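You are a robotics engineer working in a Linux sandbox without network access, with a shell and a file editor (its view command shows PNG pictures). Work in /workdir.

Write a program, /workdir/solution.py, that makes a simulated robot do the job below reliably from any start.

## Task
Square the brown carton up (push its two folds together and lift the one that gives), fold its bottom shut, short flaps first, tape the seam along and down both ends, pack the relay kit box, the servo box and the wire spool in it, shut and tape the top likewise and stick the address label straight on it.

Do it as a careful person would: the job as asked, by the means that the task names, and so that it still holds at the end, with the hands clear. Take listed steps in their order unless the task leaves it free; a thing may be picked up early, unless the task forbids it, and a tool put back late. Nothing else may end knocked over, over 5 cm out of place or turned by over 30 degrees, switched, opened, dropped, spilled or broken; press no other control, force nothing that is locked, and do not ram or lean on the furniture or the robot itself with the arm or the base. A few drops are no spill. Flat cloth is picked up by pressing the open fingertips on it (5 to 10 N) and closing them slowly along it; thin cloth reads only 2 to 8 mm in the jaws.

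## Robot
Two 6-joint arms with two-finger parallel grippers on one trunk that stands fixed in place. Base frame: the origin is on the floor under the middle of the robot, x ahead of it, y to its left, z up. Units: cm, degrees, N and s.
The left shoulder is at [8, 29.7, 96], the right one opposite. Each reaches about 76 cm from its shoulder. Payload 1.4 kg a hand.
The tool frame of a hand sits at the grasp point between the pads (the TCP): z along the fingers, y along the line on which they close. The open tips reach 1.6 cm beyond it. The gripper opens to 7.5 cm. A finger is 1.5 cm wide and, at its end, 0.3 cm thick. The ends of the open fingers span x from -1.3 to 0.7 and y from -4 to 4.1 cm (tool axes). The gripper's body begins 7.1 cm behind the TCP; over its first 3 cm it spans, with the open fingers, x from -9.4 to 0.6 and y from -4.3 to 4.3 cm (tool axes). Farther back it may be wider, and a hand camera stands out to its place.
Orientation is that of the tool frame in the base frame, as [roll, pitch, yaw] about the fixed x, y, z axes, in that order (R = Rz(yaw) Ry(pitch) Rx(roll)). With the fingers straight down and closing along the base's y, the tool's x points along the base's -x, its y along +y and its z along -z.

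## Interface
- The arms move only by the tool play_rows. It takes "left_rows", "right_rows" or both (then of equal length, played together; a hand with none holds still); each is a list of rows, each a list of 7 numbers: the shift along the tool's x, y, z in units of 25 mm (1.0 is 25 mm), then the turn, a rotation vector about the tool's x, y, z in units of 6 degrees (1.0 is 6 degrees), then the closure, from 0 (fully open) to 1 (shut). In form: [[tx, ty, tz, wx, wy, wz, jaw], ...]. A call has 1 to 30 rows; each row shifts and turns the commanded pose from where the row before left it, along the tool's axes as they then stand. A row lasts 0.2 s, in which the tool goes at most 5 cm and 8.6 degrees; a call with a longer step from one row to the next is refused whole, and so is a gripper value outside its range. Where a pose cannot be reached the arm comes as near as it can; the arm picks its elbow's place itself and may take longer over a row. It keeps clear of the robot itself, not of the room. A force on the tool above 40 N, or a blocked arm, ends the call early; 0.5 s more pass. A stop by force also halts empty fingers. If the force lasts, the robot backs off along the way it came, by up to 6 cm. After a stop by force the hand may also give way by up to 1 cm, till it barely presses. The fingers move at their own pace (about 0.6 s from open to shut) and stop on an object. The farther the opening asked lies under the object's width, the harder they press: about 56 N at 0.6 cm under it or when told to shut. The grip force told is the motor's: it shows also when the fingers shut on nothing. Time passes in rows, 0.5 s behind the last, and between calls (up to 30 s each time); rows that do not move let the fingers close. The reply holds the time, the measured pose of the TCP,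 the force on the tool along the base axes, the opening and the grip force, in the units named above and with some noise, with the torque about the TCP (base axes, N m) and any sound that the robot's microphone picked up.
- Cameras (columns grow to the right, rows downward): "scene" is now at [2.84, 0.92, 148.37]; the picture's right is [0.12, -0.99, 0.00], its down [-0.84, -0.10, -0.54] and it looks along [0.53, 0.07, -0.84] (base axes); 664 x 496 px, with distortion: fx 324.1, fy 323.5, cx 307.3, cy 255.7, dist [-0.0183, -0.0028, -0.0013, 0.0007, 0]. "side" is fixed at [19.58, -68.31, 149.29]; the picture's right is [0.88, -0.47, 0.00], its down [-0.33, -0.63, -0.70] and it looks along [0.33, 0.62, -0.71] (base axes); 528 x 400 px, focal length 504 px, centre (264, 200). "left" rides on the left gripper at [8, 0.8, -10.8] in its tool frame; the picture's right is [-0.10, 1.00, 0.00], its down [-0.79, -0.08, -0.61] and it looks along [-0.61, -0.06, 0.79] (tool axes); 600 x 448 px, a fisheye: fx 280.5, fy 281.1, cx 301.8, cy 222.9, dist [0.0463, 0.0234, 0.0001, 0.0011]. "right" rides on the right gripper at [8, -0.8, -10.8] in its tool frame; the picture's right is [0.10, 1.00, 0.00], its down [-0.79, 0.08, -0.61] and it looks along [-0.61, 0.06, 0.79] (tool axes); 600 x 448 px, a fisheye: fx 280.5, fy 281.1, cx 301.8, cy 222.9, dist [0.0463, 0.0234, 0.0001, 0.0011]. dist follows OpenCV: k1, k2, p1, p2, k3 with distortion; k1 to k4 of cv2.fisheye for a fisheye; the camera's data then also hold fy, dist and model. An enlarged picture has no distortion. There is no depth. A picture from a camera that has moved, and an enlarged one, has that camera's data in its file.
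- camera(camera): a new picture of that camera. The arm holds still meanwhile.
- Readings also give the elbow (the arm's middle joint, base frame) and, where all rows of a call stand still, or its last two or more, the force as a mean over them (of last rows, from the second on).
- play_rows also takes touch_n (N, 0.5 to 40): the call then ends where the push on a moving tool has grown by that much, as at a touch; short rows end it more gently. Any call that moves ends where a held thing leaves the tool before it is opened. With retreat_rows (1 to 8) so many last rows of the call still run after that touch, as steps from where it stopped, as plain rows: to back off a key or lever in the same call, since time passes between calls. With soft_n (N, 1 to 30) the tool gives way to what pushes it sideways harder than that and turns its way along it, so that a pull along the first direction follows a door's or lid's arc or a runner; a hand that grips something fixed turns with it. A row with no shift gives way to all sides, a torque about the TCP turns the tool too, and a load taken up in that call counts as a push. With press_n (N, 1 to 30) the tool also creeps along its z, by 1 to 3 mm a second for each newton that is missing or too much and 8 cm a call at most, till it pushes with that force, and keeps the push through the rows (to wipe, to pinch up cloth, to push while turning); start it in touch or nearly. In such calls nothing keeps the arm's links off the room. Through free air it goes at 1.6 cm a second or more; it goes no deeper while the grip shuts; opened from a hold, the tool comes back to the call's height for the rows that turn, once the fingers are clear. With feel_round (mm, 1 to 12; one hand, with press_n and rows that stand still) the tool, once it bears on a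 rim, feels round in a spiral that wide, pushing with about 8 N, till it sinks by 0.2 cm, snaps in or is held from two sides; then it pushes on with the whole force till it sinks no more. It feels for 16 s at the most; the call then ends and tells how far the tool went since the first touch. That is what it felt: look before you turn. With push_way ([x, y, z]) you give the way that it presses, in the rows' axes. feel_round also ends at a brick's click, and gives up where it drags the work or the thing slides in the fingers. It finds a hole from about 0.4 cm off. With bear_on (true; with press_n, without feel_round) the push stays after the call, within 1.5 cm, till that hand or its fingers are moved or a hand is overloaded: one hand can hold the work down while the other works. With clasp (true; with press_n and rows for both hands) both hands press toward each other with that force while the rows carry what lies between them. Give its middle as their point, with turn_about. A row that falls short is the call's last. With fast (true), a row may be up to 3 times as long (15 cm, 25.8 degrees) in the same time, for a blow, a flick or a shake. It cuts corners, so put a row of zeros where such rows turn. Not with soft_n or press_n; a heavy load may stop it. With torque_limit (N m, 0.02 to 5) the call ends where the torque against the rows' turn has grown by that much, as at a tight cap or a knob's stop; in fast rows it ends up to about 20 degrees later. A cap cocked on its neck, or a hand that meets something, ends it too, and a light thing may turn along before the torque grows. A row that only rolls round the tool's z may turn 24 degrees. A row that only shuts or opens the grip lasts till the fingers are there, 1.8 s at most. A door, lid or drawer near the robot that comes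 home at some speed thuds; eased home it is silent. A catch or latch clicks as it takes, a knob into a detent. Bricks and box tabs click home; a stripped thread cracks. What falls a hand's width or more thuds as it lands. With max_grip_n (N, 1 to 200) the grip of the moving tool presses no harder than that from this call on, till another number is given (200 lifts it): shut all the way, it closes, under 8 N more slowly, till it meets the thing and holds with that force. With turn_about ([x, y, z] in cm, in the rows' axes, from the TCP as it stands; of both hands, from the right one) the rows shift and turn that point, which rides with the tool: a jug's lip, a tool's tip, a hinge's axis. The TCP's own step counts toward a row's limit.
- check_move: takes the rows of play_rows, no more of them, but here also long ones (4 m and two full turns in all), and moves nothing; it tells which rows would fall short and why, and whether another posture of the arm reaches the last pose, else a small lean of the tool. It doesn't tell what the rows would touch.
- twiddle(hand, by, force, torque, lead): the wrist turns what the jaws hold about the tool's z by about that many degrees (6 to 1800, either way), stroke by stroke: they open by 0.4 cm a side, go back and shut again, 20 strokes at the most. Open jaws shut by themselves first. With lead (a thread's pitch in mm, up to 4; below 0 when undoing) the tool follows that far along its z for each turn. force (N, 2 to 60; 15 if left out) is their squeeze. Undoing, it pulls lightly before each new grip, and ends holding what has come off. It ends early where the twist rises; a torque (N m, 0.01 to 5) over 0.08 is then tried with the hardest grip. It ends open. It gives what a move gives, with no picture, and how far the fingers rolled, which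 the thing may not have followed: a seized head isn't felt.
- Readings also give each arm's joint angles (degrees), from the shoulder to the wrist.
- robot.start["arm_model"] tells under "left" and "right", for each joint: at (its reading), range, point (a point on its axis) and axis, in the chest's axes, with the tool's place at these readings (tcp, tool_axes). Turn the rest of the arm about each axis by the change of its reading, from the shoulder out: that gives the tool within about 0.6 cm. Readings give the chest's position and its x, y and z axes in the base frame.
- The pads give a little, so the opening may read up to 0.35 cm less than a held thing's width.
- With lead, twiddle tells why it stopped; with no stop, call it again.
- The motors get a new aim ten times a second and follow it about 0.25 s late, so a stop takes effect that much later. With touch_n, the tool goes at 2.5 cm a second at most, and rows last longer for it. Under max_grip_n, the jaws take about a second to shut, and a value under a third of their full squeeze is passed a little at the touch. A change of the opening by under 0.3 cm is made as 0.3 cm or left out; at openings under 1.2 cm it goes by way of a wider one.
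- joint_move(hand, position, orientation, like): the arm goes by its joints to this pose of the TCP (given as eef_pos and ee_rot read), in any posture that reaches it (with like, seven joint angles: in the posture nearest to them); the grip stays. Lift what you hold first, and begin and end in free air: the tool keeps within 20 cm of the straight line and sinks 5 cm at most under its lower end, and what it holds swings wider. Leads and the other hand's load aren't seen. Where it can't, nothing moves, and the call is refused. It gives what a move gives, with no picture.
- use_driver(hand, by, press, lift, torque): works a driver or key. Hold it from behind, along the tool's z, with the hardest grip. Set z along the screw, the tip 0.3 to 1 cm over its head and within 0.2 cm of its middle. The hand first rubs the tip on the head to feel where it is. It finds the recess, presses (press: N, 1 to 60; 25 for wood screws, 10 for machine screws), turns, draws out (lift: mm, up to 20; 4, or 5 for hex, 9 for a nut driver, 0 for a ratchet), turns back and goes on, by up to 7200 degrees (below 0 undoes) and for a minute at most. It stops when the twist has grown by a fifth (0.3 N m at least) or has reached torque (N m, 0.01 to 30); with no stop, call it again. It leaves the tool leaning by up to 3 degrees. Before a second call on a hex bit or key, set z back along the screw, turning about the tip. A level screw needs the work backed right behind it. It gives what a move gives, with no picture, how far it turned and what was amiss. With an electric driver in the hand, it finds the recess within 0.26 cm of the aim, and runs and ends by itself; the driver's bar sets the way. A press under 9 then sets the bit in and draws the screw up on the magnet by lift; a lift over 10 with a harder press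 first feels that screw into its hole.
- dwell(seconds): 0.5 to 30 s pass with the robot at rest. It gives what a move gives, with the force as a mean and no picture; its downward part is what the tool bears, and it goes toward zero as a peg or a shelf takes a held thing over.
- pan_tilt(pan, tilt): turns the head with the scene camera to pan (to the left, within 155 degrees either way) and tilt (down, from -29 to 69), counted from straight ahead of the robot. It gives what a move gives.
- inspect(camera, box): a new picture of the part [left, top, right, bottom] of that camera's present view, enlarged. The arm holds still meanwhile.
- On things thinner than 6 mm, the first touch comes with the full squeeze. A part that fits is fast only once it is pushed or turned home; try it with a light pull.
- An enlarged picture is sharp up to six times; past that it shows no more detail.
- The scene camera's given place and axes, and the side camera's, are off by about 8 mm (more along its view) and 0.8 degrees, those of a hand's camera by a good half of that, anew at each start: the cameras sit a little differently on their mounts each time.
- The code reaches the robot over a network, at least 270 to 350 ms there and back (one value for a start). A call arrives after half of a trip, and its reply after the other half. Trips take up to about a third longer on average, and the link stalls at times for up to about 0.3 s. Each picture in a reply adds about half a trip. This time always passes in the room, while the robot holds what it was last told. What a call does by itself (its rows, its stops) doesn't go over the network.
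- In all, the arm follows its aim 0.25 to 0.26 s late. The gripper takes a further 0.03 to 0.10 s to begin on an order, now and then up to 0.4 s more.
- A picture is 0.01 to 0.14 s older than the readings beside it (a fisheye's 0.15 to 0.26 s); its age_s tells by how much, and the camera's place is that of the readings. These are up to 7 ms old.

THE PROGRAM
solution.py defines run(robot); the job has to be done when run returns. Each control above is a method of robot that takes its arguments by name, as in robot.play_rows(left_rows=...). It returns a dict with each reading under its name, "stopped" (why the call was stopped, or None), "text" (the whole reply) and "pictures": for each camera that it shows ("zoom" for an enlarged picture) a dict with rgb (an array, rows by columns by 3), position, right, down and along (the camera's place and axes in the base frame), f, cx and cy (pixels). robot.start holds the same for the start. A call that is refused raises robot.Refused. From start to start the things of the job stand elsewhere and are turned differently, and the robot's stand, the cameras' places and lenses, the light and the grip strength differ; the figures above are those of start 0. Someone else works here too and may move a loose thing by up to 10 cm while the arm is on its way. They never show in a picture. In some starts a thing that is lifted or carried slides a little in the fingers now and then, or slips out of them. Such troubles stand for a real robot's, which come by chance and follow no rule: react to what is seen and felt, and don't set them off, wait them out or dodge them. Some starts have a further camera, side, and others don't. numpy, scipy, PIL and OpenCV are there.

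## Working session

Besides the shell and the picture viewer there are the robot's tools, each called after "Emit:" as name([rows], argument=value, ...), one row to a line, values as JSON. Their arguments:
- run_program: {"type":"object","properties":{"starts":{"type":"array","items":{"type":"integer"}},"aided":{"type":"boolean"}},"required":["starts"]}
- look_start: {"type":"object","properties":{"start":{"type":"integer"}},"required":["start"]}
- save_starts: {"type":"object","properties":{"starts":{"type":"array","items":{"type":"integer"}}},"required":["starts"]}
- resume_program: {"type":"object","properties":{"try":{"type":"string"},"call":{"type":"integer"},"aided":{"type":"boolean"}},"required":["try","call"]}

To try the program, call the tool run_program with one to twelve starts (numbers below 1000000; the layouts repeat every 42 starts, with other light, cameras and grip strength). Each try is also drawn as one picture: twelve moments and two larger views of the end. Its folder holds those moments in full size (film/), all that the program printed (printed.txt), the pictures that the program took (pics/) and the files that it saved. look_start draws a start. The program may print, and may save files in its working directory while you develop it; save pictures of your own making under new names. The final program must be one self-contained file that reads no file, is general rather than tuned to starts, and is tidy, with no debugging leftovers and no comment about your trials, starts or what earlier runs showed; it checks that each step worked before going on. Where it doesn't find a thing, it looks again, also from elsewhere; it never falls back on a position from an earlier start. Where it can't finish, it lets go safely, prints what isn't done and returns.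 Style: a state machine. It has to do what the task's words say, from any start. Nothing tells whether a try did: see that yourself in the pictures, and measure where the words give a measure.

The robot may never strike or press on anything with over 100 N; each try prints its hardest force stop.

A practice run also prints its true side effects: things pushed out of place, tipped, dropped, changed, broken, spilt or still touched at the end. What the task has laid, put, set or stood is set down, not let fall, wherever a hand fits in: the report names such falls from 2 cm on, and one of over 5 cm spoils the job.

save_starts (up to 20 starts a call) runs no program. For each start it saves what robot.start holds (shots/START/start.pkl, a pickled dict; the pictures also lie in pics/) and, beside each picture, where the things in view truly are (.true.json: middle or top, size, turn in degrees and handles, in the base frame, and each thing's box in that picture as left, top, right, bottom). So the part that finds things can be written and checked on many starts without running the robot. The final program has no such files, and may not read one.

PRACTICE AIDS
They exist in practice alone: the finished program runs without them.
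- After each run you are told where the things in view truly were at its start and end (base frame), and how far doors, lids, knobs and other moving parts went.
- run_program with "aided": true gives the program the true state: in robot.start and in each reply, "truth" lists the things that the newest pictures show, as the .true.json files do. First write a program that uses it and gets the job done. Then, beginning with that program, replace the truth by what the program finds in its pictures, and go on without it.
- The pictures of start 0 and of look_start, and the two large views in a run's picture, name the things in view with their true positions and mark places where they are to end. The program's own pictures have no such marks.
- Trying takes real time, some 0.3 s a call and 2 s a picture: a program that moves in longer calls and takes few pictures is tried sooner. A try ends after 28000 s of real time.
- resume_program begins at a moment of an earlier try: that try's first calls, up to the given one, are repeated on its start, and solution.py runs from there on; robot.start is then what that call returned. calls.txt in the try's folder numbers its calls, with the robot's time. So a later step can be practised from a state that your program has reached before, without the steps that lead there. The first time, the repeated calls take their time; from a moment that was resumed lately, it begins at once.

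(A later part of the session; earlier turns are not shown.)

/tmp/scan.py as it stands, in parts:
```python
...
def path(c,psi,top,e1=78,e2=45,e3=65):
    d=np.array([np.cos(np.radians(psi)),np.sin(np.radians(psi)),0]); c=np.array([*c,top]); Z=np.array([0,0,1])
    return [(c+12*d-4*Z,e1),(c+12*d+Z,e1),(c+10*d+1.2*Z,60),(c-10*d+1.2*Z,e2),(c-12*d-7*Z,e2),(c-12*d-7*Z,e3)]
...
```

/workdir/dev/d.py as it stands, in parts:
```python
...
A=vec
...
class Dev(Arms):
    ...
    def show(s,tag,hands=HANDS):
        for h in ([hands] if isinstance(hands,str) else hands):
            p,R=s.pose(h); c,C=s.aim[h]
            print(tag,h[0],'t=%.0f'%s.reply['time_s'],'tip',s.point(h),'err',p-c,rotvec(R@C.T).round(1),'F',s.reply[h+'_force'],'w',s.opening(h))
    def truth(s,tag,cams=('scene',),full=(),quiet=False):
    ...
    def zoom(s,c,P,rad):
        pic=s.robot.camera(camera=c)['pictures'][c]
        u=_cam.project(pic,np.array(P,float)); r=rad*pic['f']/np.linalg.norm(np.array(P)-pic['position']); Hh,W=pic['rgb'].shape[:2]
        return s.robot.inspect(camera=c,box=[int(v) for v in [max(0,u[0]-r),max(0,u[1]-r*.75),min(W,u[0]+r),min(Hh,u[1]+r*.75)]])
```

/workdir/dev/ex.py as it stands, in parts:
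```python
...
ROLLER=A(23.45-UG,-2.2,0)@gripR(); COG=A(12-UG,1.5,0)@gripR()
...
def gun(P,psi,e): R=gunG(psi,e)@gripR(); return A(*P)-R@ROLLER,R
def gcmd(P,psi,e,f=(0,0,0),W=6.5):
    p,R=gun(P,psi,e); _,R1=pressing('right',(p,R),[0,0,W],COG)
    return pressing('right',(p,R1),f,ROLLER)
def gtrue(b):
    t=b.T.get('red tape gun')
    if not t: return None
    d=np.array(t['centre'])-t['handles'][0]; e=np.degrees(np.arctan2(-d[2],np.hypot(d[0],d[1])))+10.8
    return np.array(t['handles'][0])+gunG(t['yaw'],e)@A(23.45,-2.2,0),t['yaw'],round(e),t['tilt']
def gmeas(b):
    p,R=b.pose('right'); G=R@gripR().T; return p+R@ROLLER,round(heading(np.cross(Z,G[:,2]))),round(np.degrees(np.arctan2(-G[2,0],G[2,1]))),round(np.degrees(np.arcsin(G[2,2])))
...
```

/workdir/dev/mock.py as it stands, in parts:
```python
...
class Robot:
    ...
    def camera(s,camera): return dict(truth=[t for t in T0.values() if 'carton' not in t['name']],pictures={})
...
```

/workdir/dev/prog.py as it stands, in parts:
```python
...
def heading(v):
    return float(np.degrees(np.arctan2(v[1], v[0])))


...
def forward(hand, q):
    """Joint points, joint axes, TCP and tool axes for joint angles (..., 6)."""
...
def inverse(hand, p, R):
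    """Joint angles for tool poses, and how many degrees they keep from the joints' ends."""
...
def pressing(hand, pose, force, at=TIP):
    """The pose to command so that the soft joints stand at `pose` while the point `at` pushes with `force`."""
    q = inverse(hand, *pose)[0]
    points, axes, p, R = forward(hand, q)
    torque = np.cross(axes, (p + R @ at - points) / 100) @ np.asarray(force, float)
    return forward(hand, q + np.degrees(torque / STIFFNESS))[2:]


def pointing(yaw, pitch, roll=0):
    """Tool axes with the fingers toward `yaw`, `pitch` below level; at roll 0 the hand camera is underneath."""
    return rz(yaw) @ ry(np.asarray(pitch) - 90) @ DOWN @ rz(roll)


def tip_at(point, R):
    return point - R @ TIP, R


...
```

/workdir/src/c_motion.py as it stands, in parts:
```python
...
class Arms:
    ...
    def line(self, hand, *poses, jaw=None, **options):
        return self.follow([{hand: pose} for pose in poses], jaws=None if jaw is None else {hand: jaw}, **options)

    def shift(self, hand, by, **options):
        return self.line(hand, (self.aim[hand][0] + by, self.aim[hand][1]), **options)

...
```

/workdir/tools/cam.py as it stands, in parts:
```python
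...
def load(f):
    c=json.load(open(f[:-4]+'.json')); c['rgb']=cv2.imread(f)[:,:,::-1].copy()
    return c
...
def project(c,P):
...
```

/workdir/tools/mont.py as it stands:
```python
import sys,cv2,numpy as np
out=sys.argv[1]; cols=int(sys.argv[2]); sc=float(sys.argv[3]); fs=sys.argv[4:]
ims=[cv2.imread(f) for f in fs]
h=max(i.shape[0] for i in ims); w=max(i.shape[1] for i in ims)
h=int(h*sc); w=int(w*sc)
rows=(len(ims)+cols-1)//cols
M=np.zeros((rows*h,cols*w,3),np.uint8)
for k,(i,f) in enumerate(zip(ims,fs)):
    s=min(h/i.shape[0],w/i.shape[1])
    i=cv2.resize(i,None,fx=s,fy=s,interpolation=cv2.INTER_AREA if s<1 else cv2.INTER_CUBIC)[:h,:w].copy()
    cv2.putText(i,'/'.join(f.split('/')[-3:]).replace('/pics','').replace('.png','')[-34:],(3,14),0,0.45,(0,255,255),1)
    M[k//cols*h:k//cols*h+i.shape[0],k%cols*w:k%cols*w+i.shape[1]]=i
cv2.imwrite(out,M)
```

```bash
cd /workdir; ls runs/040_start11/pics; ls view; python3 tools/mont.py view/m.png 2 1 runs/040_start11/pics/*zoom.png
```

```text
249_side.json
249_side.png
251_side.json
251_side.png
253_side.json
253_side.png
254_side.json
254_side.png
255_zoom.json
255_zoom.png
257_side.json
257_side.png
258_side.json
258_side.png
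259_zoom.json
259_zoom.png
261_side.json
261_side.png
263_side.json
263_side.png
264_side.json
264_side.png
265_zoom.json
265_zoom.png
268_side.json
268_side.png
269_side.json
269_side.png
270_zoom.json
270_zoom.png
m.png
```

View /workdir/view/m.png

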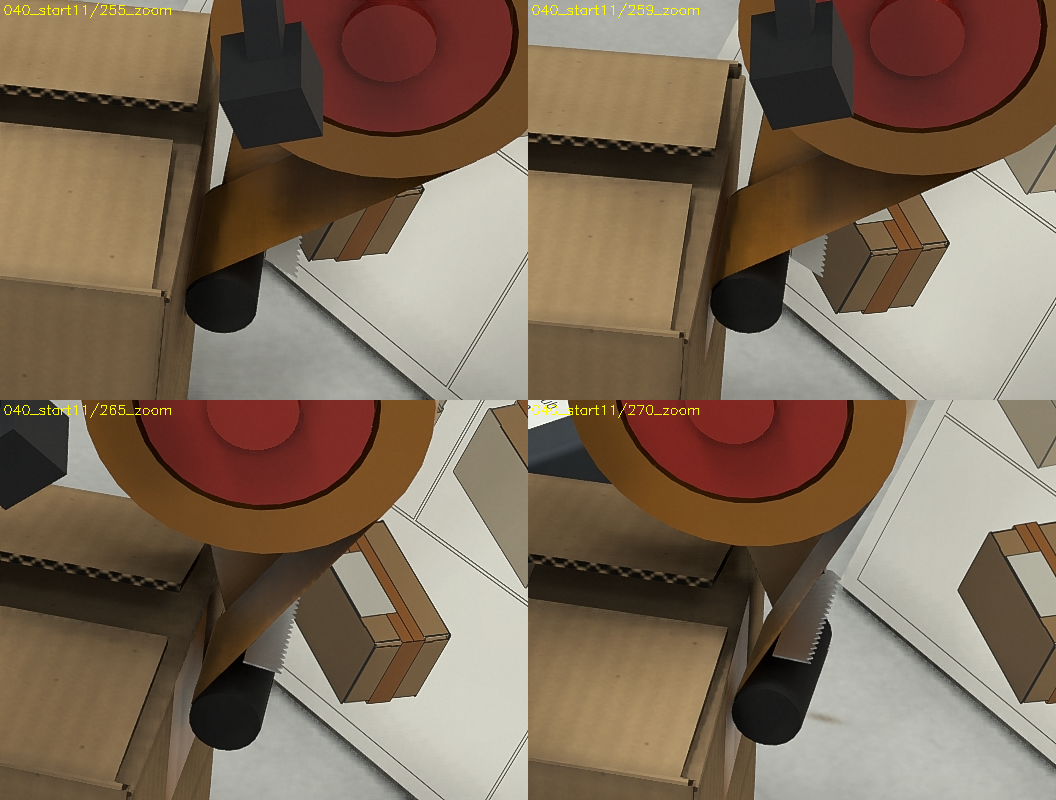

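```bash
cd /workdir; cat runs/041_start11/printed.txt; cat > /tmp/f.py <<'E'
import sys; sys.path.insert(0,'/workdir/dev')
from ex import *
L=pickle.load(open('/workdir/runs/041_start11/log.pkl','rb'))
for aim,pose,t in L:
    qa=inverse('right',*aim)[0]; qm=inverse('right',*pose)[0]
    pts,ax,p,R=forward('right',qm)
    tq=np.cross(ax,(p+R@COG-pts)/100)@A(0,0,-1)
    print(qm.round(0),(qm-qa).round(1),np.degrees(tq/STIFFNESS).round(2), t and {k:v for k,v in t.items() if k in('centre','yaw','tilt','handles')})
E
python3 /tmp/f.py
```

```text
e80 dq [-0.   0.9 -0.2  2.4 -0.2 -0.1] dp [-0.2  0.  -1.3]
  +2 dq [-0.   0.7 -0.   2.6  0.1 -0. ] dp [-0.3 -0.  -1.4]
  rows dq [-0.   0.7 -0.   2.6  0.1 -0. ] dp [-0.3 -0.  -1.3] true-meas [-0.5  1.3 -0.7] e 86/82 tilt -3/2 hd [-0.3 -0.6 -0.7]
e50 dq [ 0.   0.6 -0.3  5.  -1.4  2.5] dp [-0.9  0.2 -2.2]
  +2 dq [ 0.   0.5  0.2  4.4 -0.6  2.2] dp [-0.8  0.1 -2.3]
  rows dq [ 0.   0.5  0.1  4.4 -0.7  2. ] dp [-0.8  0.1 -2.3] true-meas [-1.4  0.2 -1.3] e 57/54 tilt -5/4 hd [-0.4 -0.5 -0.7]
e50 dq [ 0.1  0.5  0.6  2.7 -1.6  1.4] dp [-0.6  0.3 -1.9]
  +2 dq [ 0.1  0.4  0.5  3.  -0.9  1.5] dp [-0.6  0.1 -1.9]
  rows dq [ 0.2  0.4  0.5  2.9 -0.9  1.5] dp [-0.6  0.1 -1.9] true-meas [-1.3  0.  -1.3] e 55/52 tilt -4/3 hd [-0.4 -0.5 -0.7]
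STOP right hand out of reach, approached as far as the arm can: row 6 (row 6: the arm would meet the other arm; short by 0.9 cm and 2.0 degrees)
e30 dq [0. 0. 0. 0. 0. 0.] dp [0. 0. 0.]
  +2 dq [ 0.   0.   0.1 -0.2  0.  -0.1] dp [0. 0. 0.]
  rows dq [-0.   0.   0.1 -0.4 -0.  -0.1] dp [0. 0. 0.] true-meas [-1.4 -0.5 -1.4] e 40/37 tilt 4/-4 hd [-0.3 -0.6 -0.5]
e50 dq [ 1.5  0.9 -0.5  4.8  3.1 -3.8] dp [-0.4 -0.1 -1.9]
  +2 dq [ 1.5  1.1 -0.9  6.1  2.4 -3.5] dp [-0.6  0.  -2.2]
  rows dq [ 1.5  1.1 -1.   6.2  2.4 -3.5] dp [-0.6  0.  -2.2] true-meas [-1.5  0.3 -1.5] e 52/49 tilt -8/7 hd [-0.4 -0.4 -0.6]
e80 dq [ 2.1  1.8 -4.9  7.7  5.8 -5.3] dp [-0.1  0.1 -0.6]
  +2 dq [ 2.1  1.8 -5.   8.7  5.2 -5. ] dp [-0.4  0.2 -0.9]
  rows dq [ 2.1  1.9 -5.1  8.8  5.  -5.1] dp [-0.4  0.2 -0.9] true-meas [-0.7  1.4 -0.7] e 80/78 tilt -7/6 hd [-0.4 -0.5 -0.5]
[ -0.  13.  70.  36.  49. -29.] [-0.   0.7 -0.   2.6  0.1 -0. ] [0.   0.1  0.09 0.78 0.15 0.13] {'centre': [55.4, -23.1, 109.5], 'yaw': -79.0, 'tilt': 87, 'handles': [[54.0, -21.1, 118.7]]}
[ 20. -11. 109.  13.  76. -44.] [ 0.   0.5  0.1  4.4 -0.7  2. ] [ 0.    0.09  0.1   1.02 -0.07  0.36] {'centre': [49.4, -18.0, 107.8], 'yaw': -51.0, 'tilt': 85, 'handles': [[45.1, -13.1, 114.7]]}
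[ 36. -16. 108.  17.  91. -40.] [ 0.2  0.4  0.5  2.9 -0.9  1.5] [ 0.    0.08  0.1   0.96 -0.13  0.38] {'centre': [44.0, -12.6, 110.4], 'yaw': -49.0, 'tilt': 86, 'handles': [[39.3, -7.6, 117.1]]}
[ 35. -18. 129. -13.  94. -53.] [-0.   0.   0.1 -0.4 -0.  -0.1] [ 0.    0.09  0.1   1.06 -0.08  0.47] {'centre': [47.3, -14.6, 108.8], 'yaw': -42.0, 'tilt': 94, 'handles': [[41.2, -9.0, 113.4]]}
[ 21. -10. 107.  15.  79. -49.] [ 1.5  1.1 -1.   6.2  2.4 -3.5] [ 0.    0.09  0.1   1.02 -0.11  0.4 ] {'centre': [49.7, -18.5, 108.4], 'yaw': -54.0, 'tilt': 82, 'handles': [[45.2, -12.9, 114.7]]}
[  2.  15.  65.  42.  54. -34.] [ 2.1  1.9 -5.1  8.8  5.  -5.1] [0.   0.1  0.09 0.8  0.1  0.17] {'centre': [55.2, -23.5, 110.4], 'yaw': -84.0, 'tilt': 83, 'handles': [[53.7, -20.5, 119.3]]}
```

```bash
cd /workdir; python3 - <<'E'
s=open('dev/ex.py').read()
s=s.replace("""def gcmd(P,psi,e,f=(0,0,0),W=6.5):
    p,R=gun(P,psi,e); _,R1=pressing('right',(p,R),[0,0,W],COG)
    return pressing('right',(p,R1),f,ROLLER)""","""def gcmd(P,psi,e,f=(0,0,0),W=4.2):
    return pressing('right',pressing('right',gun(P,psi,e),[0,0,W],COG),f,ROLLER)""")
open('dev/ex.py','w').write(s)
E
cat > solution.py <<'E'
import sys; sys.path.insert(0,'/workdir/dev')
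from ex import *
def run(robot):
    b=Dev(robot); c,a,d=b.mem['c']; psi=heading(-d); w=np.cross(Z,-d); top=A(c[0],c[1],92.2)
    def rep(tag,pic=False):
        b.truth(tag,('side',)); g=gtrue(b); m=gmeas(b); L=lambda P:A((P-top)@d,(P-top)@w,P[2]-92.2)
        print('    true',g and (L(g[0]),g[1:]),'meas',L(m[0]),m[1:],b.reply['right_force'])
        if pic: b.zoom('side',m[0]+[0,0,1],12)
    def G(s,z,e,f=(0,0,0),**k):
        t=np.clip((80-e)/30,0,1.5); off=A(-.6,1.3,-.7)*(1-t)+A(-1.4,.1,-1.3)*t
        b.line('right',gcmd(top+s*d+[0,0,z]-off,psi+2,e-3,f),**k)
    robot.camera(camera='left'); b.zoom('scene',top,16)
    G(-14,-4,80,step=1); rep('ready')
    G(-12.1,-4,80,4*d,step=.5); rep('press')
    G(-12.1,0,80,4*d,step=.5); rep('up')
    G(-12.1,2.5,75,2*d,step=.5); rep('edge',1)
    G(-10,2.7,65,step=.5); rep('over')
    G(-9.5,1.2,55,[0,0,-6],step=.5); rep('down',1)
    G(-6,1.2,50,[0,0,-8],step=.7); rep('top',1)
    G(-3,1.2,50,[0,0,-8],step=.7); rep('top',1); b.zoom('scene',top,16)
    b.shift('left',[0,0,4],step=1); rep('left up',1)
E
python3 dev/mock.py runs/039_start11 | tail -5
```

```text
    true (array([-24.81, -10.91, -14.04]), (54.0, 14, 3)) meas [-4.98 -1.7  -1.39] (-41, 52, 5) [0, 0, 0]
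top
    true (array([-24.81, -10.91, -14.04]), (54.0, 14, 3)) meas [-2.32 -1.53 -1.03] (-41, 52, 5) [0, 0, 0]
left up
    true (array([-24.81, -10.91, -14.04]), (54.0, 14, 3)) meas [-2.32 -1.53 -1.03] (-41, 52, 5) [0, 0, 0]
```

Emit:
resume_program(try="039_start11", call=197, aided=true)

```text
start 11: the program ran to its end; ended at 497 s after 33 calls; force stops 0; side effects: post carton back bottom is still touched; post carton front bottom is still touched; post gun is still touched; picture: runs/042_start11/film.png
truly, at the start (base frame, cm): brown carton middle [44.5, -8.5, 74.2], turned -90.0 degrees; relay kit box middle [50.6, 24.2, 75.5], turned -28.0 degrees; brown carton inside top [40.0, -8.5, 81.8], turned -90.0 degrees; servo box middle [30.6, 17.1, 75.7], turned 8.0 degrees; wire spool middle [39.3, 26.0, 75.6], turned 77.0 degrees; address label middle [55.5, 12.5, 81.5], turned -90.0 degrees; brown carton left bottom flap middle [36.0, -5.5, 74.8], turned to 0.0 degrees (shut 90.0, open 0.0); brown carton front bottom flap middle [35.6, -8.5, 74.2], turned to 0.0 degrees (shut 90.0, open 0.0); brown carton left wall middle [44.5, -5.5, 74.8], turned to 2.0 degrees (shut 90.0, open 0.0); brown carton back bottom flap middle [35.6, -23.5, 75.1], turned to 0.0 degrees (shut 90.0, open 0.0); brown carton right bottom flap middle [36.0, -26.5, 74.4], turned to -0.0 degrees (shut 90.0, open 0.0); brown carton back wall middle [44.5, -23.5, 75.1], turned to 178.0 degrees (shut 90.0, open 0.0); brown carton left top flap middle [53.0, -5.5, 74.8], turned to 0.0 degrees (shut 90.0, open 0.0); brown carton right wall middle [44.5, -26.5, 74.4], turned to 2.0 degrees (shut 90.0, open 0.0); brown carton front top flap middle [53.4, -8.5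, 74.2], turned to 0.0 degrees (shut 90.0, open 0.0); label feeder middle [58.1, 12.5, 77.7], turned -90.0 degrees
truly, at the end (base frame, cm): brown carton middle [39.2, -17.7, 86.6], turned -42.0 degrees; relay kit box middle [50.6, 24.2, 75.5], turned -28.0 degrees; brown carton inside top [44.3, -12.0, 91.1], turned -42.0 degrees; servo box middle [30.6, 17.1, 75.7], turned 8.0 degrees; wire spool middle [39.3, 26.0, 75.6], turned 77.0 degrees; address label middle [55.5, 12.5, 81.5], turned -90.0 degrees; brown carton left bottom flap middle [39.2, -7.3, 91.3], turned to 90.3 degrees (shut 90.0, open 0.0); brown carton back bottom flap middle [46.8, -9.0, 92.3], turned to 81.3 degrees (shut 90.0, open 0.0); brown carton front bottom flap middle [41.7, -14.9, 91.7], turned to 90.4 degrees (shut 90.0, open 0.0); brown carton left wall middle [36.3, -4.8, 86.6], turned to 90.5 degrees (shut 90.0, open 0.0); red tape gun middle [46.7, -15.8, 106.5], turned -48.0 degrees; brown carton back wall middle [49.4, -6.2, 86.6], turned to 89.5 degrees (shut 90.0, open 0.0); brown carton right bottom flap middle [49.3, -16.6, 91.2], turned to 91.5 degrees (shut 90.0, open 0.0); brown carton left top flap middle [36.4, -4.8, 78.1], turned to 0.9 degrees (shut 90.0, open 0.0); brown carton right wall middle [52.2, -19.1, 86.6], turned to 90.5 degrees (shut 90.0, open 0.0); brown carton back top flap middle [49.4, -6.1, 77.8], turned to -0.7 degrees (shut 90.0, open 0.0)
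truly, parts that move: brown carton left bottom flap turns from 90 (shut) to 0 (open) degrees: 0 at the start, 0 to 90.3 on the way, 90.3 at the end; brown carton front bottom flap turns from 90 (shut) to 0 (open) degrees: 0 at the start, 0 to 90.4 on the way, 90.4 at the end; brown carton left wall turns from 90 (shut) to 0 (open) degrees: 2 at the start, 2 to 90.5 on the way, 90.5 at the end; brown carton back bottom flap turns from 90 (shut) to 0 (open) degrees: 0 at the start, 0 to 81.7 on the way, 81.3 at the end; brown carton right bottom flap turns from 90 (shut) to 0 (open) degrees: -0 at the start, -0 to 91.5 on the way, 91.5 at the end; brown carton back wall turns from 90 (shut) to 0 (open) degrees: 178 at the start, 89.5 to 178 on the way, 89.5 at the end; brown carton left top flap turns from 90 (shut) to 0 (open) degrees: 0 at the start, 0 to 1 on the way, 0.9 at the end; brown carton right wall turns from 90 (shut) to 0 (open) degrees: 2 at the start, 2 to 90.5 on the way, 90.5 at the end
ready bbf:80 fbf:90 lbf:90 lw:87 rbf:92 C [41.6, -19.1, 86.6]
    true (array([-14.07,  -1.1 ,  -4.21]), (-44.0, 81, 90)) meas [-15.81  -0.05  -3.07] (-42, 77, -1) [1.4, 0.2, -9.3]
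press bbf:80 fbf:90 lbf:90 lw:87 rbf:92 C [41.5, -19.1, 86.7]
    true (array([-13.04,  -1.33,  -4.05]), (-46.0, 79, 89)) meas [-13.93  -0.44  -3.21] (-40, 76, 0) [10.1, -4.6, -2.5]
up bbf:78 fbf:90 lbf:90 lw:88 rbf:92 C [41.5, -19.2, 86.6]
    true (array([-12.38,  -1.31,   0.43]), (-42.0, 80, 90)) meas [-13.36  -0.23   1.15] (-40, 77, 0) [-6.4, -1.1, -10.0]
edge bbf:72 fbf:90 lbf:90 lw:89 rbf:92 c [ 46.6 -13.7  86.8] ax [-0.01  0.01  1.  ] L 136 Lz -0.02
    true (array([-11.73,  -1.53,   1.65]), (-49.0, 77, 88)) meas [-12.93  -0.64   2.64] (-41, 73, 1) [4.4, -1.5, -6.9]
over bbf:72 fbf:90 lbf:90 lw:89 rbf:92 c [ 46.6 -13.7  86.8] ax [-0.01  0.01  1.  ] L 136 Lz -0.02
    true (array([-11.7 ,  -1.97,   2.39]), (-48.0, 64, 88)) meas [-12.67  -0.98   3.66] (-42, 61, 2) [8.3, -2.0, -0.3]
down bbf:82 fbf:90 lbf:90 lw:90 rbf:92 C [41.4, -19.2, 86.6]
    true (array([-11.67,  -1.89,   1.06]), (-47.0, 53, 88)) meas [-12.17  -0.94   2.09] (-43, 50, 2) [5.9, -1.5, 4.1]
top bbf:82 fbf:90 lbf:90 lw:90 rbf:92 c [ 44.9 -12.4  86.6] ax [0. 0. 1.] L 138 Lz 0.00
    true (array([-9.32, -2.09,  1.28]), (-47.0, 45, 88)) meas [-9.39 -1.44  2.24] (-44, 44, 4) [9.2, -0.6, 3.0]
STOP right hand out of reach, approached as far as the arm can: row 4 (row 4: the arm would meet the other arm; short by 0.6 cm and 0.0 degrees)
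top bbf:81 fbf:90 lbf:90 lw:90 rbf:92 c [ 44.3 -12.   86.6] ax [0. 0. 1.] L 138 Lz 0.00
    true (array([-8.31, -2.46,  1.48]), (-48.0, 45, 88)) meas [-8.31 -1.75  2.4 ] (-45, 44, 3) [8.9, -6.8, 1.2]
STOP left hand out of reach, approached as far as the arm can: row 1 (row 1: the arm would meet the other arm; short by 1.0 cm and 0.0 degrees)
left up bbf:81 fbf:90 lbf:90 lw:90 rbf:92 c [ 44.2 -12.   86.6] ax [0. 0. 1.] L 138 Lz 0.00
    true (array([-8.24, -2.45,  1.42]), (-48.0, 46, 88)) meas [-8.29 -1.76  2.4 ] (-45, 44, 3) [7.3, -6.5, 1.2]
```

```bash
cd /workdir; ls runs/042_start11/pics/*.png | tr '\n' ' '; python3 tools/mont.py view/m.png 3 0.9 runs/042_start11/pics/*left.png runs/042_start11/pics/*zoom.png
```

```text
runs/042_start11/pics/248_left.png runs/042_start11/pics/249_scene.png runs/042_start11/pics/250_zoom.png runs/042_start11/pics/252_side.png runs/042_start11/pics/254_side.png runs/042_start11/pics/256_side.png runs/042_start11/pics/258_side.png runs/042_start11/pics/259_side.png runs/042_start11/pics/260_zoom.png runs/042_start11/pics/262_side.png runs/042_start11/pics/264_side.png runs/042_start11/pics/265_side.png runs/042_start11/pics/266_zoom.png runs/042_start11/pics/269_side.png runs/042_start11/pics/270_side.png runs/042_start11/pics/271_zoom.png runs/042_start11/pics/273_side.png runs/042_start11/pics/274_side.png runs/042_start11/pics/275_zoom.png runs/042_start11/pics/276_scene.png runs/042_start11/pics/277_zoom.png runs/042_start11/pics/279_side.png runs/042_start11/pics/280_side.png runs/042_start11/pics/281_zoom.png 
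```

View /workdir/view/m.png

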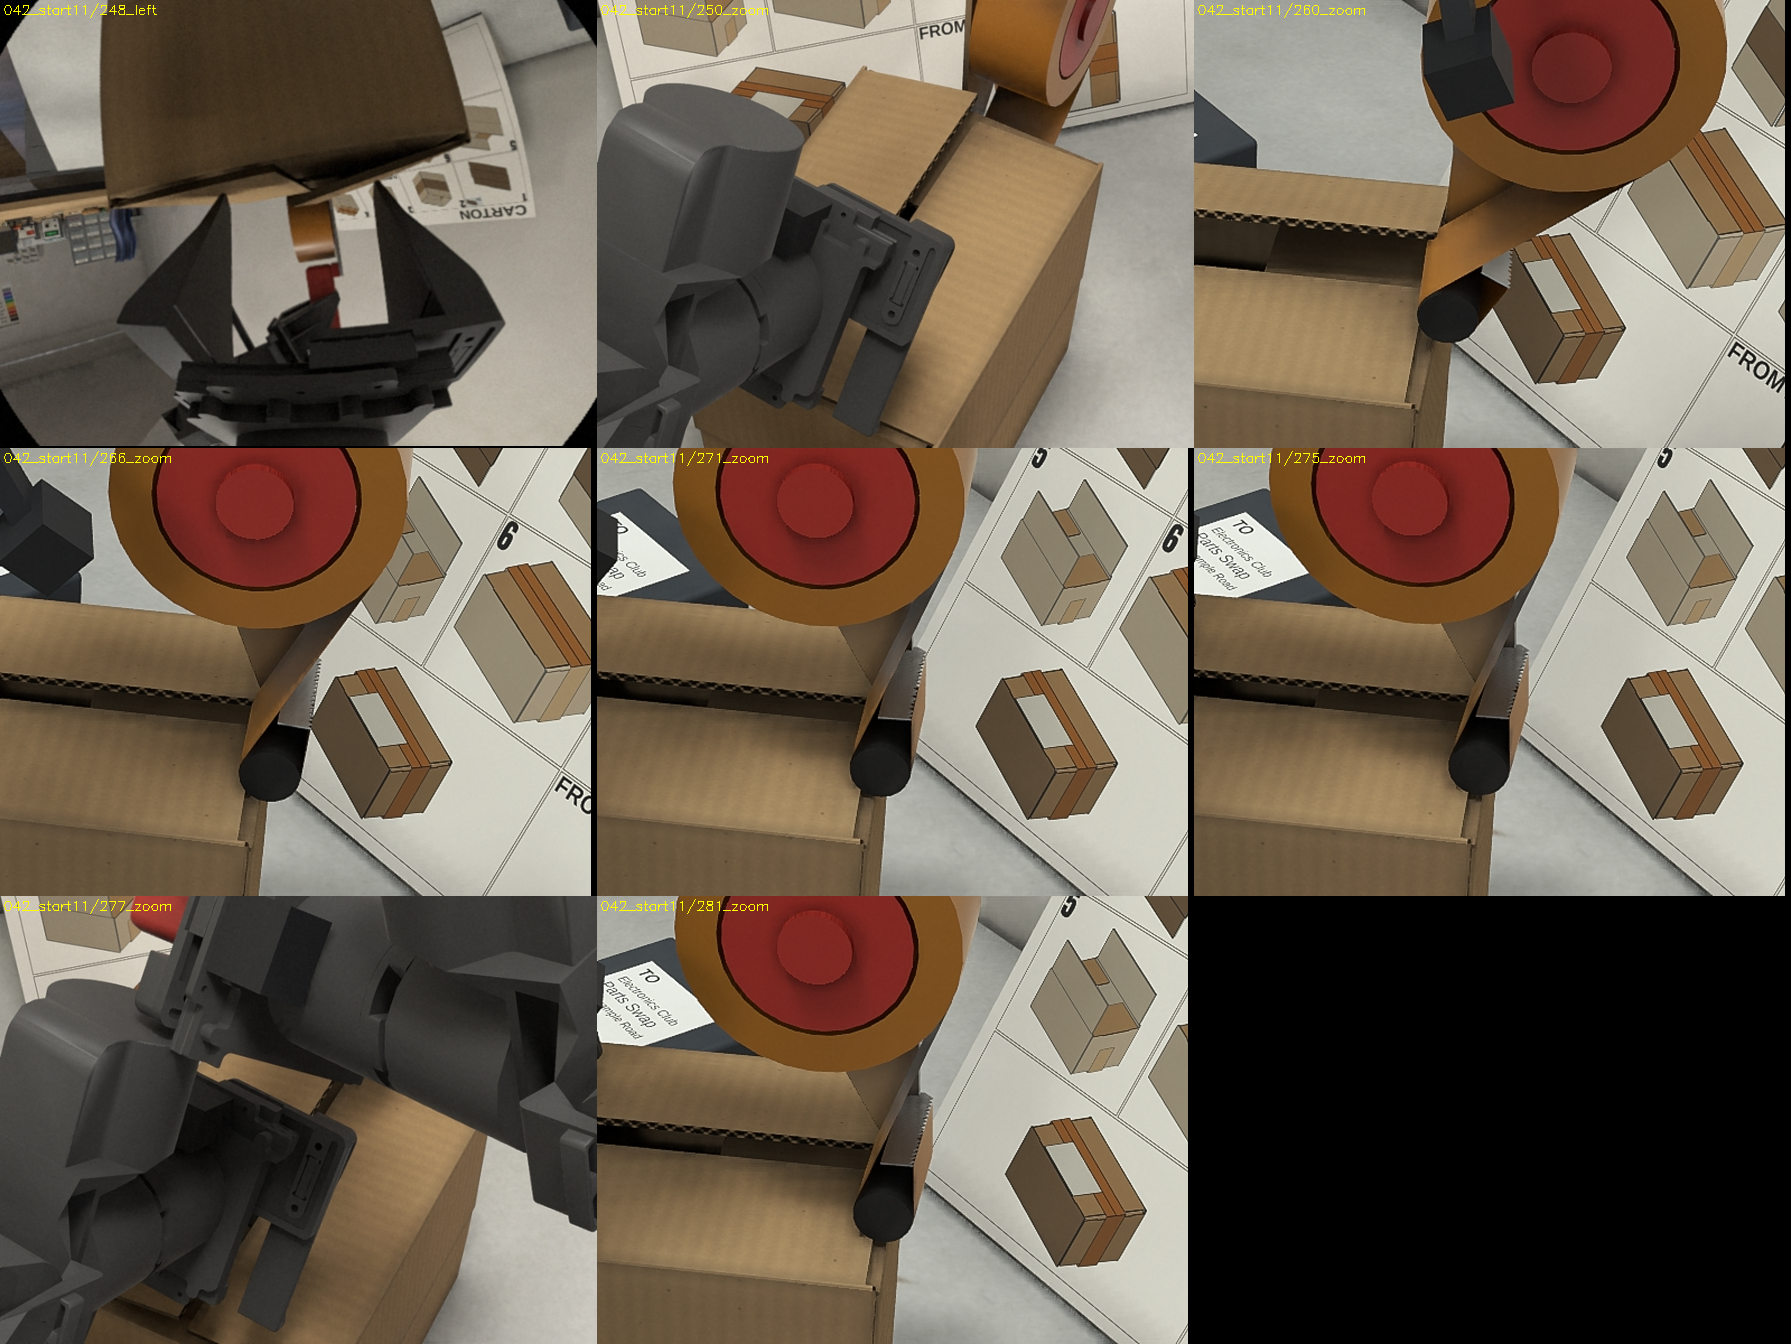

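```bash
cd /workdir; ls runs/0{0,1,2}*/pics/*zoom.png | awk -F/ '{print $2}' | uniq -c | tr '\n' ';'; echo; ls runs/02[1-5]*/pics/*zoom.png | tr '\n' ' '; cat tools/cam.py tools/mont.py
```

```text
      9 005_start11;      6 006_start11;      3 007_start11;      2 014_start11;      4 022_start11;      1 024_start11;      3 025_start11;
runs/022_start11/pics/019_zoom.png runs/022_start11/pics/026_zoom.png runs/022_start11/pics/028_zoom.png runs/022_start11/pics/031_zoom.png runs/024_start11/pics/047_zoom.png runs/025_start11/pics/050_zoom.png runs/025_start11/pics/065_zoom.png runs/025_start11/pics/079_zoom.png import numpy as np, cv2, json
def load(f):
    c=json.load(open(f[:-4]+'.json')); c['rgb']=cv2.imread(f)[:,:,::-1].copy()
    return c
def axes(c): return np.array([c['right'],c['down'],c['along']],float)
def project(c,P):
    P=np.asarray(P,float); v=(P-np.array(c['position']))@axes(c).T
    x,y,z=v[...,0],v[...,1],v[...,2]; m=c.get('model')
    if m=='fisheye':
        r=np.hypot(x,y); t=np.arctan2(r,z); k=c['dist']; t2=t*t
        s=t*(1+t2*(k[0]+t2*(k[1]+t2*(k[2]+t2*k[3]))))/np.maximum(r,1e-9); a,b=x*s,y*s
    else:
        z=np.maximum(z,1e-3); a,b=x/z,y/z
        if m=='radial':
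            k1,k2,p1,p2,k3=c['dist']; r2=np.minimum(a*a+b*b,4); s=1+r2*(k1+r2*(k2+r2*k3))
            a,b=a*s+2*p1*a*b+p2*(r2+2*a*a),b*s+p1*(r2+2*b*b)+2*p2*a*b
    return np.stack([c['f']*a+c['cx'],c.get('fy',c['f'])*b+c['cy']],-1)
def rays(c,uv):
    uv=np.asarray(uv,float); a=(uv[...,0]-c['cx'])/c['f']; b=(uv[...,1]-c['cy'])/c.get('fy',c['f']); m=c.get('model')
    if m=='fisheye':
        d=np.hypot(a,b); t=d.copy(); k=c['dist']
        for _ in range(12):
            t2=t*t; t=0.5*t+0.5*d/(1+t2*(k[0]+t2*(k[1]+t2*(k[2]+t2*k[3]))))
        s=np.sin(t)/np.maximum(d,1e-9); v=np.stack([a*s,b*s,np.cos(t)],-1)
    else:
        x,y=a,b
        if m=='radial':
            k1,k2,p1,p2,k3=c['dist']
            for _ in range(6):
                r2=x*x+y*y; s=1+r2*(k1+r2*(k2+r2*k3))
                x,y=(a-2*p1*x*y-p2*(r2+2*x*x))/s,(b-p1*(r2+2*y*y)-2*p2*x*y)/s
        v=np.stack([x,y,np.ones_like(x)],-1)
    v=v@axes(c); return v/np.linalg.norm(v,axis=-1,keepdims=True)
def onplane(c,uv,z):
    d=rays(c,uv); o=np.array(c['position']); return o+d*((z-o[2])/d[...,2])[...,None]
def ortho(c,z,x0,x1,y0,y1,ppc=20,grid=True):
    xs=np.arange(x1,x0,-1/ppc); ys=np.arange(y1,y0,-1/ppc)
    X,Y=np.meshgrid(xs,ys,indexing='ij'); uv=project(c,np.stack([X,Y,np.full_like(X,z)],-1)).astype(np.float32)
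    im=cv2.remap(c['rgb'],uv[...,0],uv[...,1],cv2.INTER_LINEAR)[:,:,::-1].copy()
    if grid:
        g=grid if grid>1 else 2
        for x in range(int(np.ceil(x0/g))*g,int(x1)+1,g):
            r=int((x1-x)*ppc); cv2.putText(im,str(x),(0,r+4),0,0.35,(0,255,255),1)
            for y in range(int(np.ceil(y0/g))*g,int(y1)+1,g): cv2.circle(im,(int((y1-y)*ppc),r),1,(255,255,0),-1)
        for y in range(int(np.ceil(y0/g))*g,int(y1)+1,g): cv2.putText(im,str(y),(int((y1-y)*ppc)-8,10),0,0.35,(0,255,255),1)
    return im
import sys,cv2,numpy as np
out=sys.argv[1]; cols=int(sys.argv[2]); sc=float(sys.argv[3]); fs=sys.argv[4:]
ims=[cv2.imread(f) for f in fs]
h=max(i.shape[0] for i in ims); w=max(i.shape[1] for i in ims)
h=int(h*sc); w=int(w*sc)
rows=(len(ims)+cols-1)//cols
M=np.zeros((rows*h,cols*w,3),np.uint8)
for k,(i,f) in enumerate(zip(ims,fs)):
    s=min(h/i.shape[0],w/i.shape[1])
    i=cv2.resize(i,None,fx=s,fy=s,interpolation=cv2.INTER_AREA if s<1 else cv2.INTER_CUBIC)[:h,:w].copy()
    cv2.putText(i,'/'.join(f.split('/')[-3:]).replace('/pics','').replace('.png','')[-34:],(3,14),0,0.45,(0,255,255),1)
    M[k//cols*h:k//cols*h+i.shape[0],k%cols*w:k%cols*w+i.shape[1]]=i
cv2.imwrite(out,M)
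```

```bash
cd /workdir; python3 tools/mont.py view/m.png 3 0.85 runs/022_start11/pics/*zoom.png runs/024_start11/pics/047_zoom.png runs/025_start11/pics/065_zoom.png
```

```text
(no output)
```

View /workdir/view/m.png

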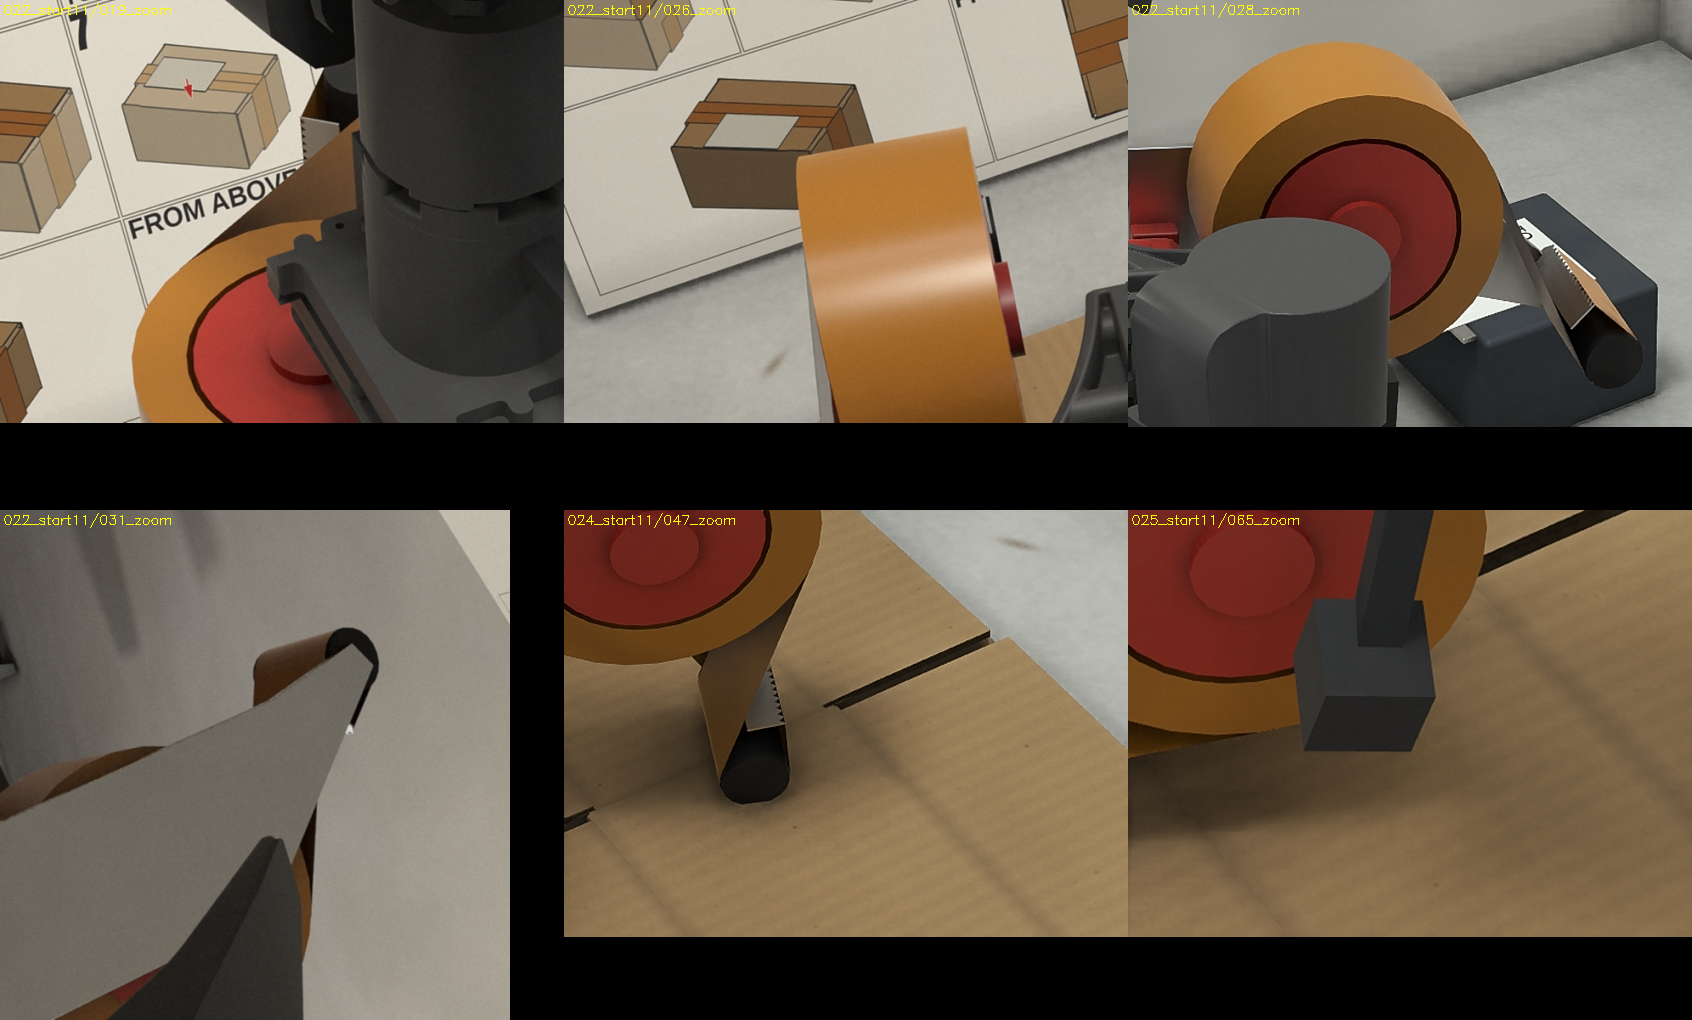

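```bash
cd /workdir; cat > /tmp/f.py <<'E'
import sys; sys.path.insert(0,'/workdir/dev')
from ex import *
import cam
psi=-43; F=rz(psi); top=A(46.8,-13.8,92.2); d=-F[:,0]; w=F[:,1]
out=[]
for f,s,ww,z in (('runs/040_start11/pics/255_zoom.png',-12.95,-.08,-4.98),('runs/042_start11/pics/260_zoom.png',-11.73,-1.53,1.65)):
    c=cam.load('/workdir/'+f); im=cv2.resize(c['rgb'][:,:,::-1],None,fx=1.6,fy=1.6,interpolation=cv2.INTER_CUBIC)
    def L(P,col):
        u=cam.project(c,np.array(P))*1.6; cv2.polylines(im,[u.round().astype(np.int32)],False,col,1,cv2.LINE_AA)
    for zz in (-.7,-10.8): L([top+a*10.83*d+b*7.83*w+[0,0,zz] for a,b in((-1,-1),(-1,1),(1,1),(1,-1),(-1,-1))],(0,255,0))
    L([top-10.83*d-7.83*w+[0,0,k] for k in(0,-18)],(0,255,0))
    for e in (-2.7,2.7): L([top+(s+1.2*cos(a))*d+(ww+e)*w+[0,0,z+1.2*sin(a)] for a in range(0,361,15)],(0,0,255))
    out.append(im)
cv2.imwrite('/workdir/view/m.png',np.hstack(out))
E
python3 /tmp/f.py
```

```text
(no output)
```

View /workdir/view/m.png

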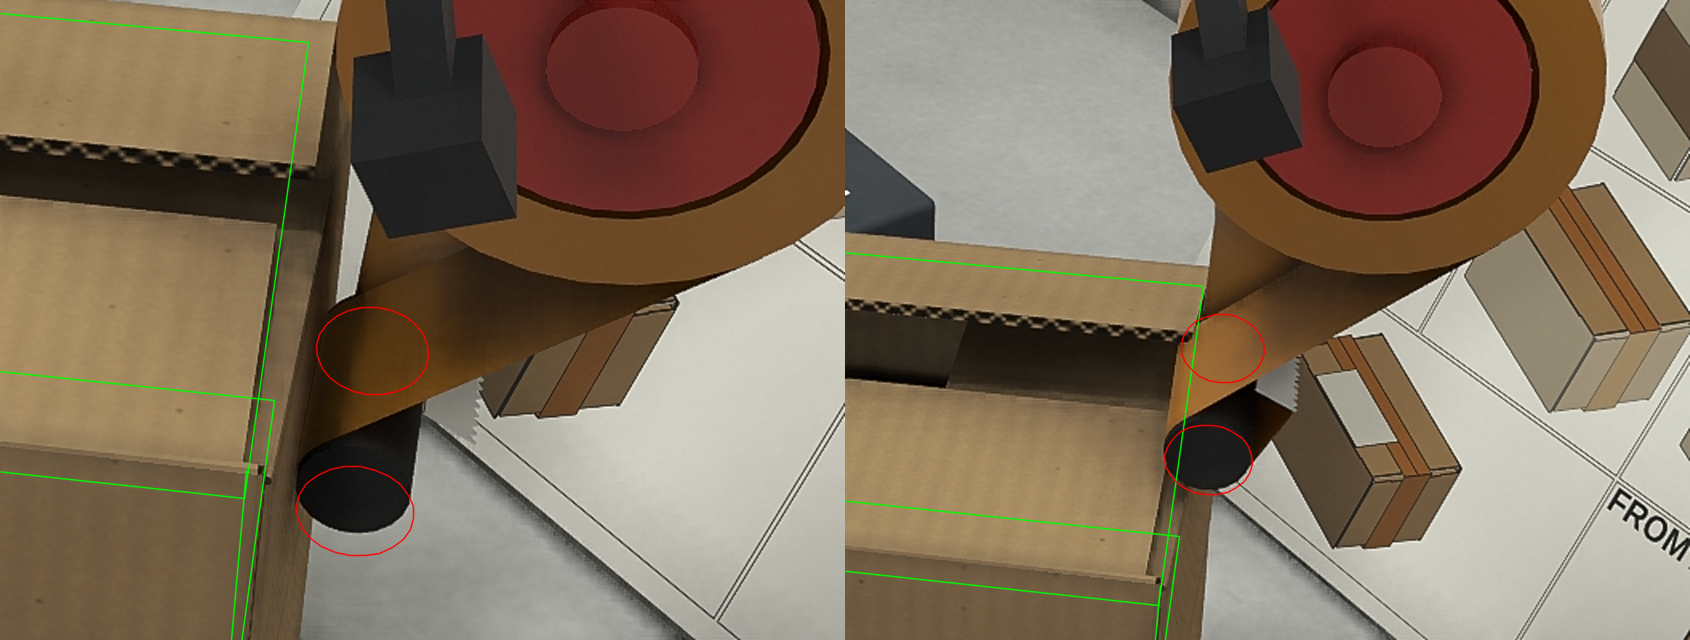

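```bash
cd /workdir
cat > solution.py <<'E'
import sys; sys.path.insert(0,'/workdir/dev')
from ex import *
def run(robot):
    b=Dev(robot); c,a,d=b.mem['c']; psi=heading(-d); w=np.cross(Z,-d); top=A(c[0],c[1],92.2)
    def rep(tag,pic=False):
        b.truth(tag,('side',)); g=gtrue(b); m=gmeas(b); L=lambda P:A((P-top)@d,(P-top)@w,P[2]-92.2)
        print('    true',g and (L(g[0]),g[1:]),'meas',L(m[0]),m[1:],b.reply['right_force'])
        if pic: b.zoom('side',m[0]+[0,0,1],12)
    def G(s,z,e,f=(0,0,0),**k):
        t=np.clip((80-e)/30,0,1.5); off=A(-.6,1.3,-.7)*(1-t)+A(-1.4,.1,-1.3)*t-1.5*w
        b.line('right',gcmd(top+s*d+[0,0,z]-off,psi+2,e-3,f),**k)
    G(-16,-4,92,step=1)
    b.shift('left',[0,0,8],step=1); b.truth('up')
    R=pointing(psi-35,35); P=top+6.3*d
    b.line('left',tip_at(P+[0,0,6],R)); b.line('left',tip_at(P+[0,0,2.5],R),step=.7); b.truth('2.5'); b.show('','left')
    b.line('left',tip_at(P+[0,0,.5],R),step=.4,jaw=.35,jaws_over=(0,1)); b.truth('.5'); b.show('','left')
    for f in (6,12,18):
        b.line('left',pressing('left',tip_at(P+[0,0,.5],R),[0,0,-f]),step=.4); b.truth('f%d'%f); b.show('','left')
    robot.camera(camera='left')
    G(-14,-4.5,92,step=1); rep('ready')
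    G(-12.1,-4.5,92,4*d,step=.5); rep('press',1)
    G(-12.1,-.5,92,4*d,step=.5); rep('up')
    G(-12.1,1.5,85,3*d,step=.5); rep('edge',1)
    G(-10,2,70,step=.5); rep('over')
    G(-9.5,1.2,55,[0,0,-6],step=.5); rep('down',1)
    G(-5,1.2,50,[0,0,-8],step=.7); rep('top',1)
    G(-1,1.2,50,[0,0,-8],step=.7); rep('top',1); b.zoom('scene',top,16)
E
python3 dev/mock.py runs/039_start11 | grep -i -E "margin|error|line"
```

```text
(no output)
```

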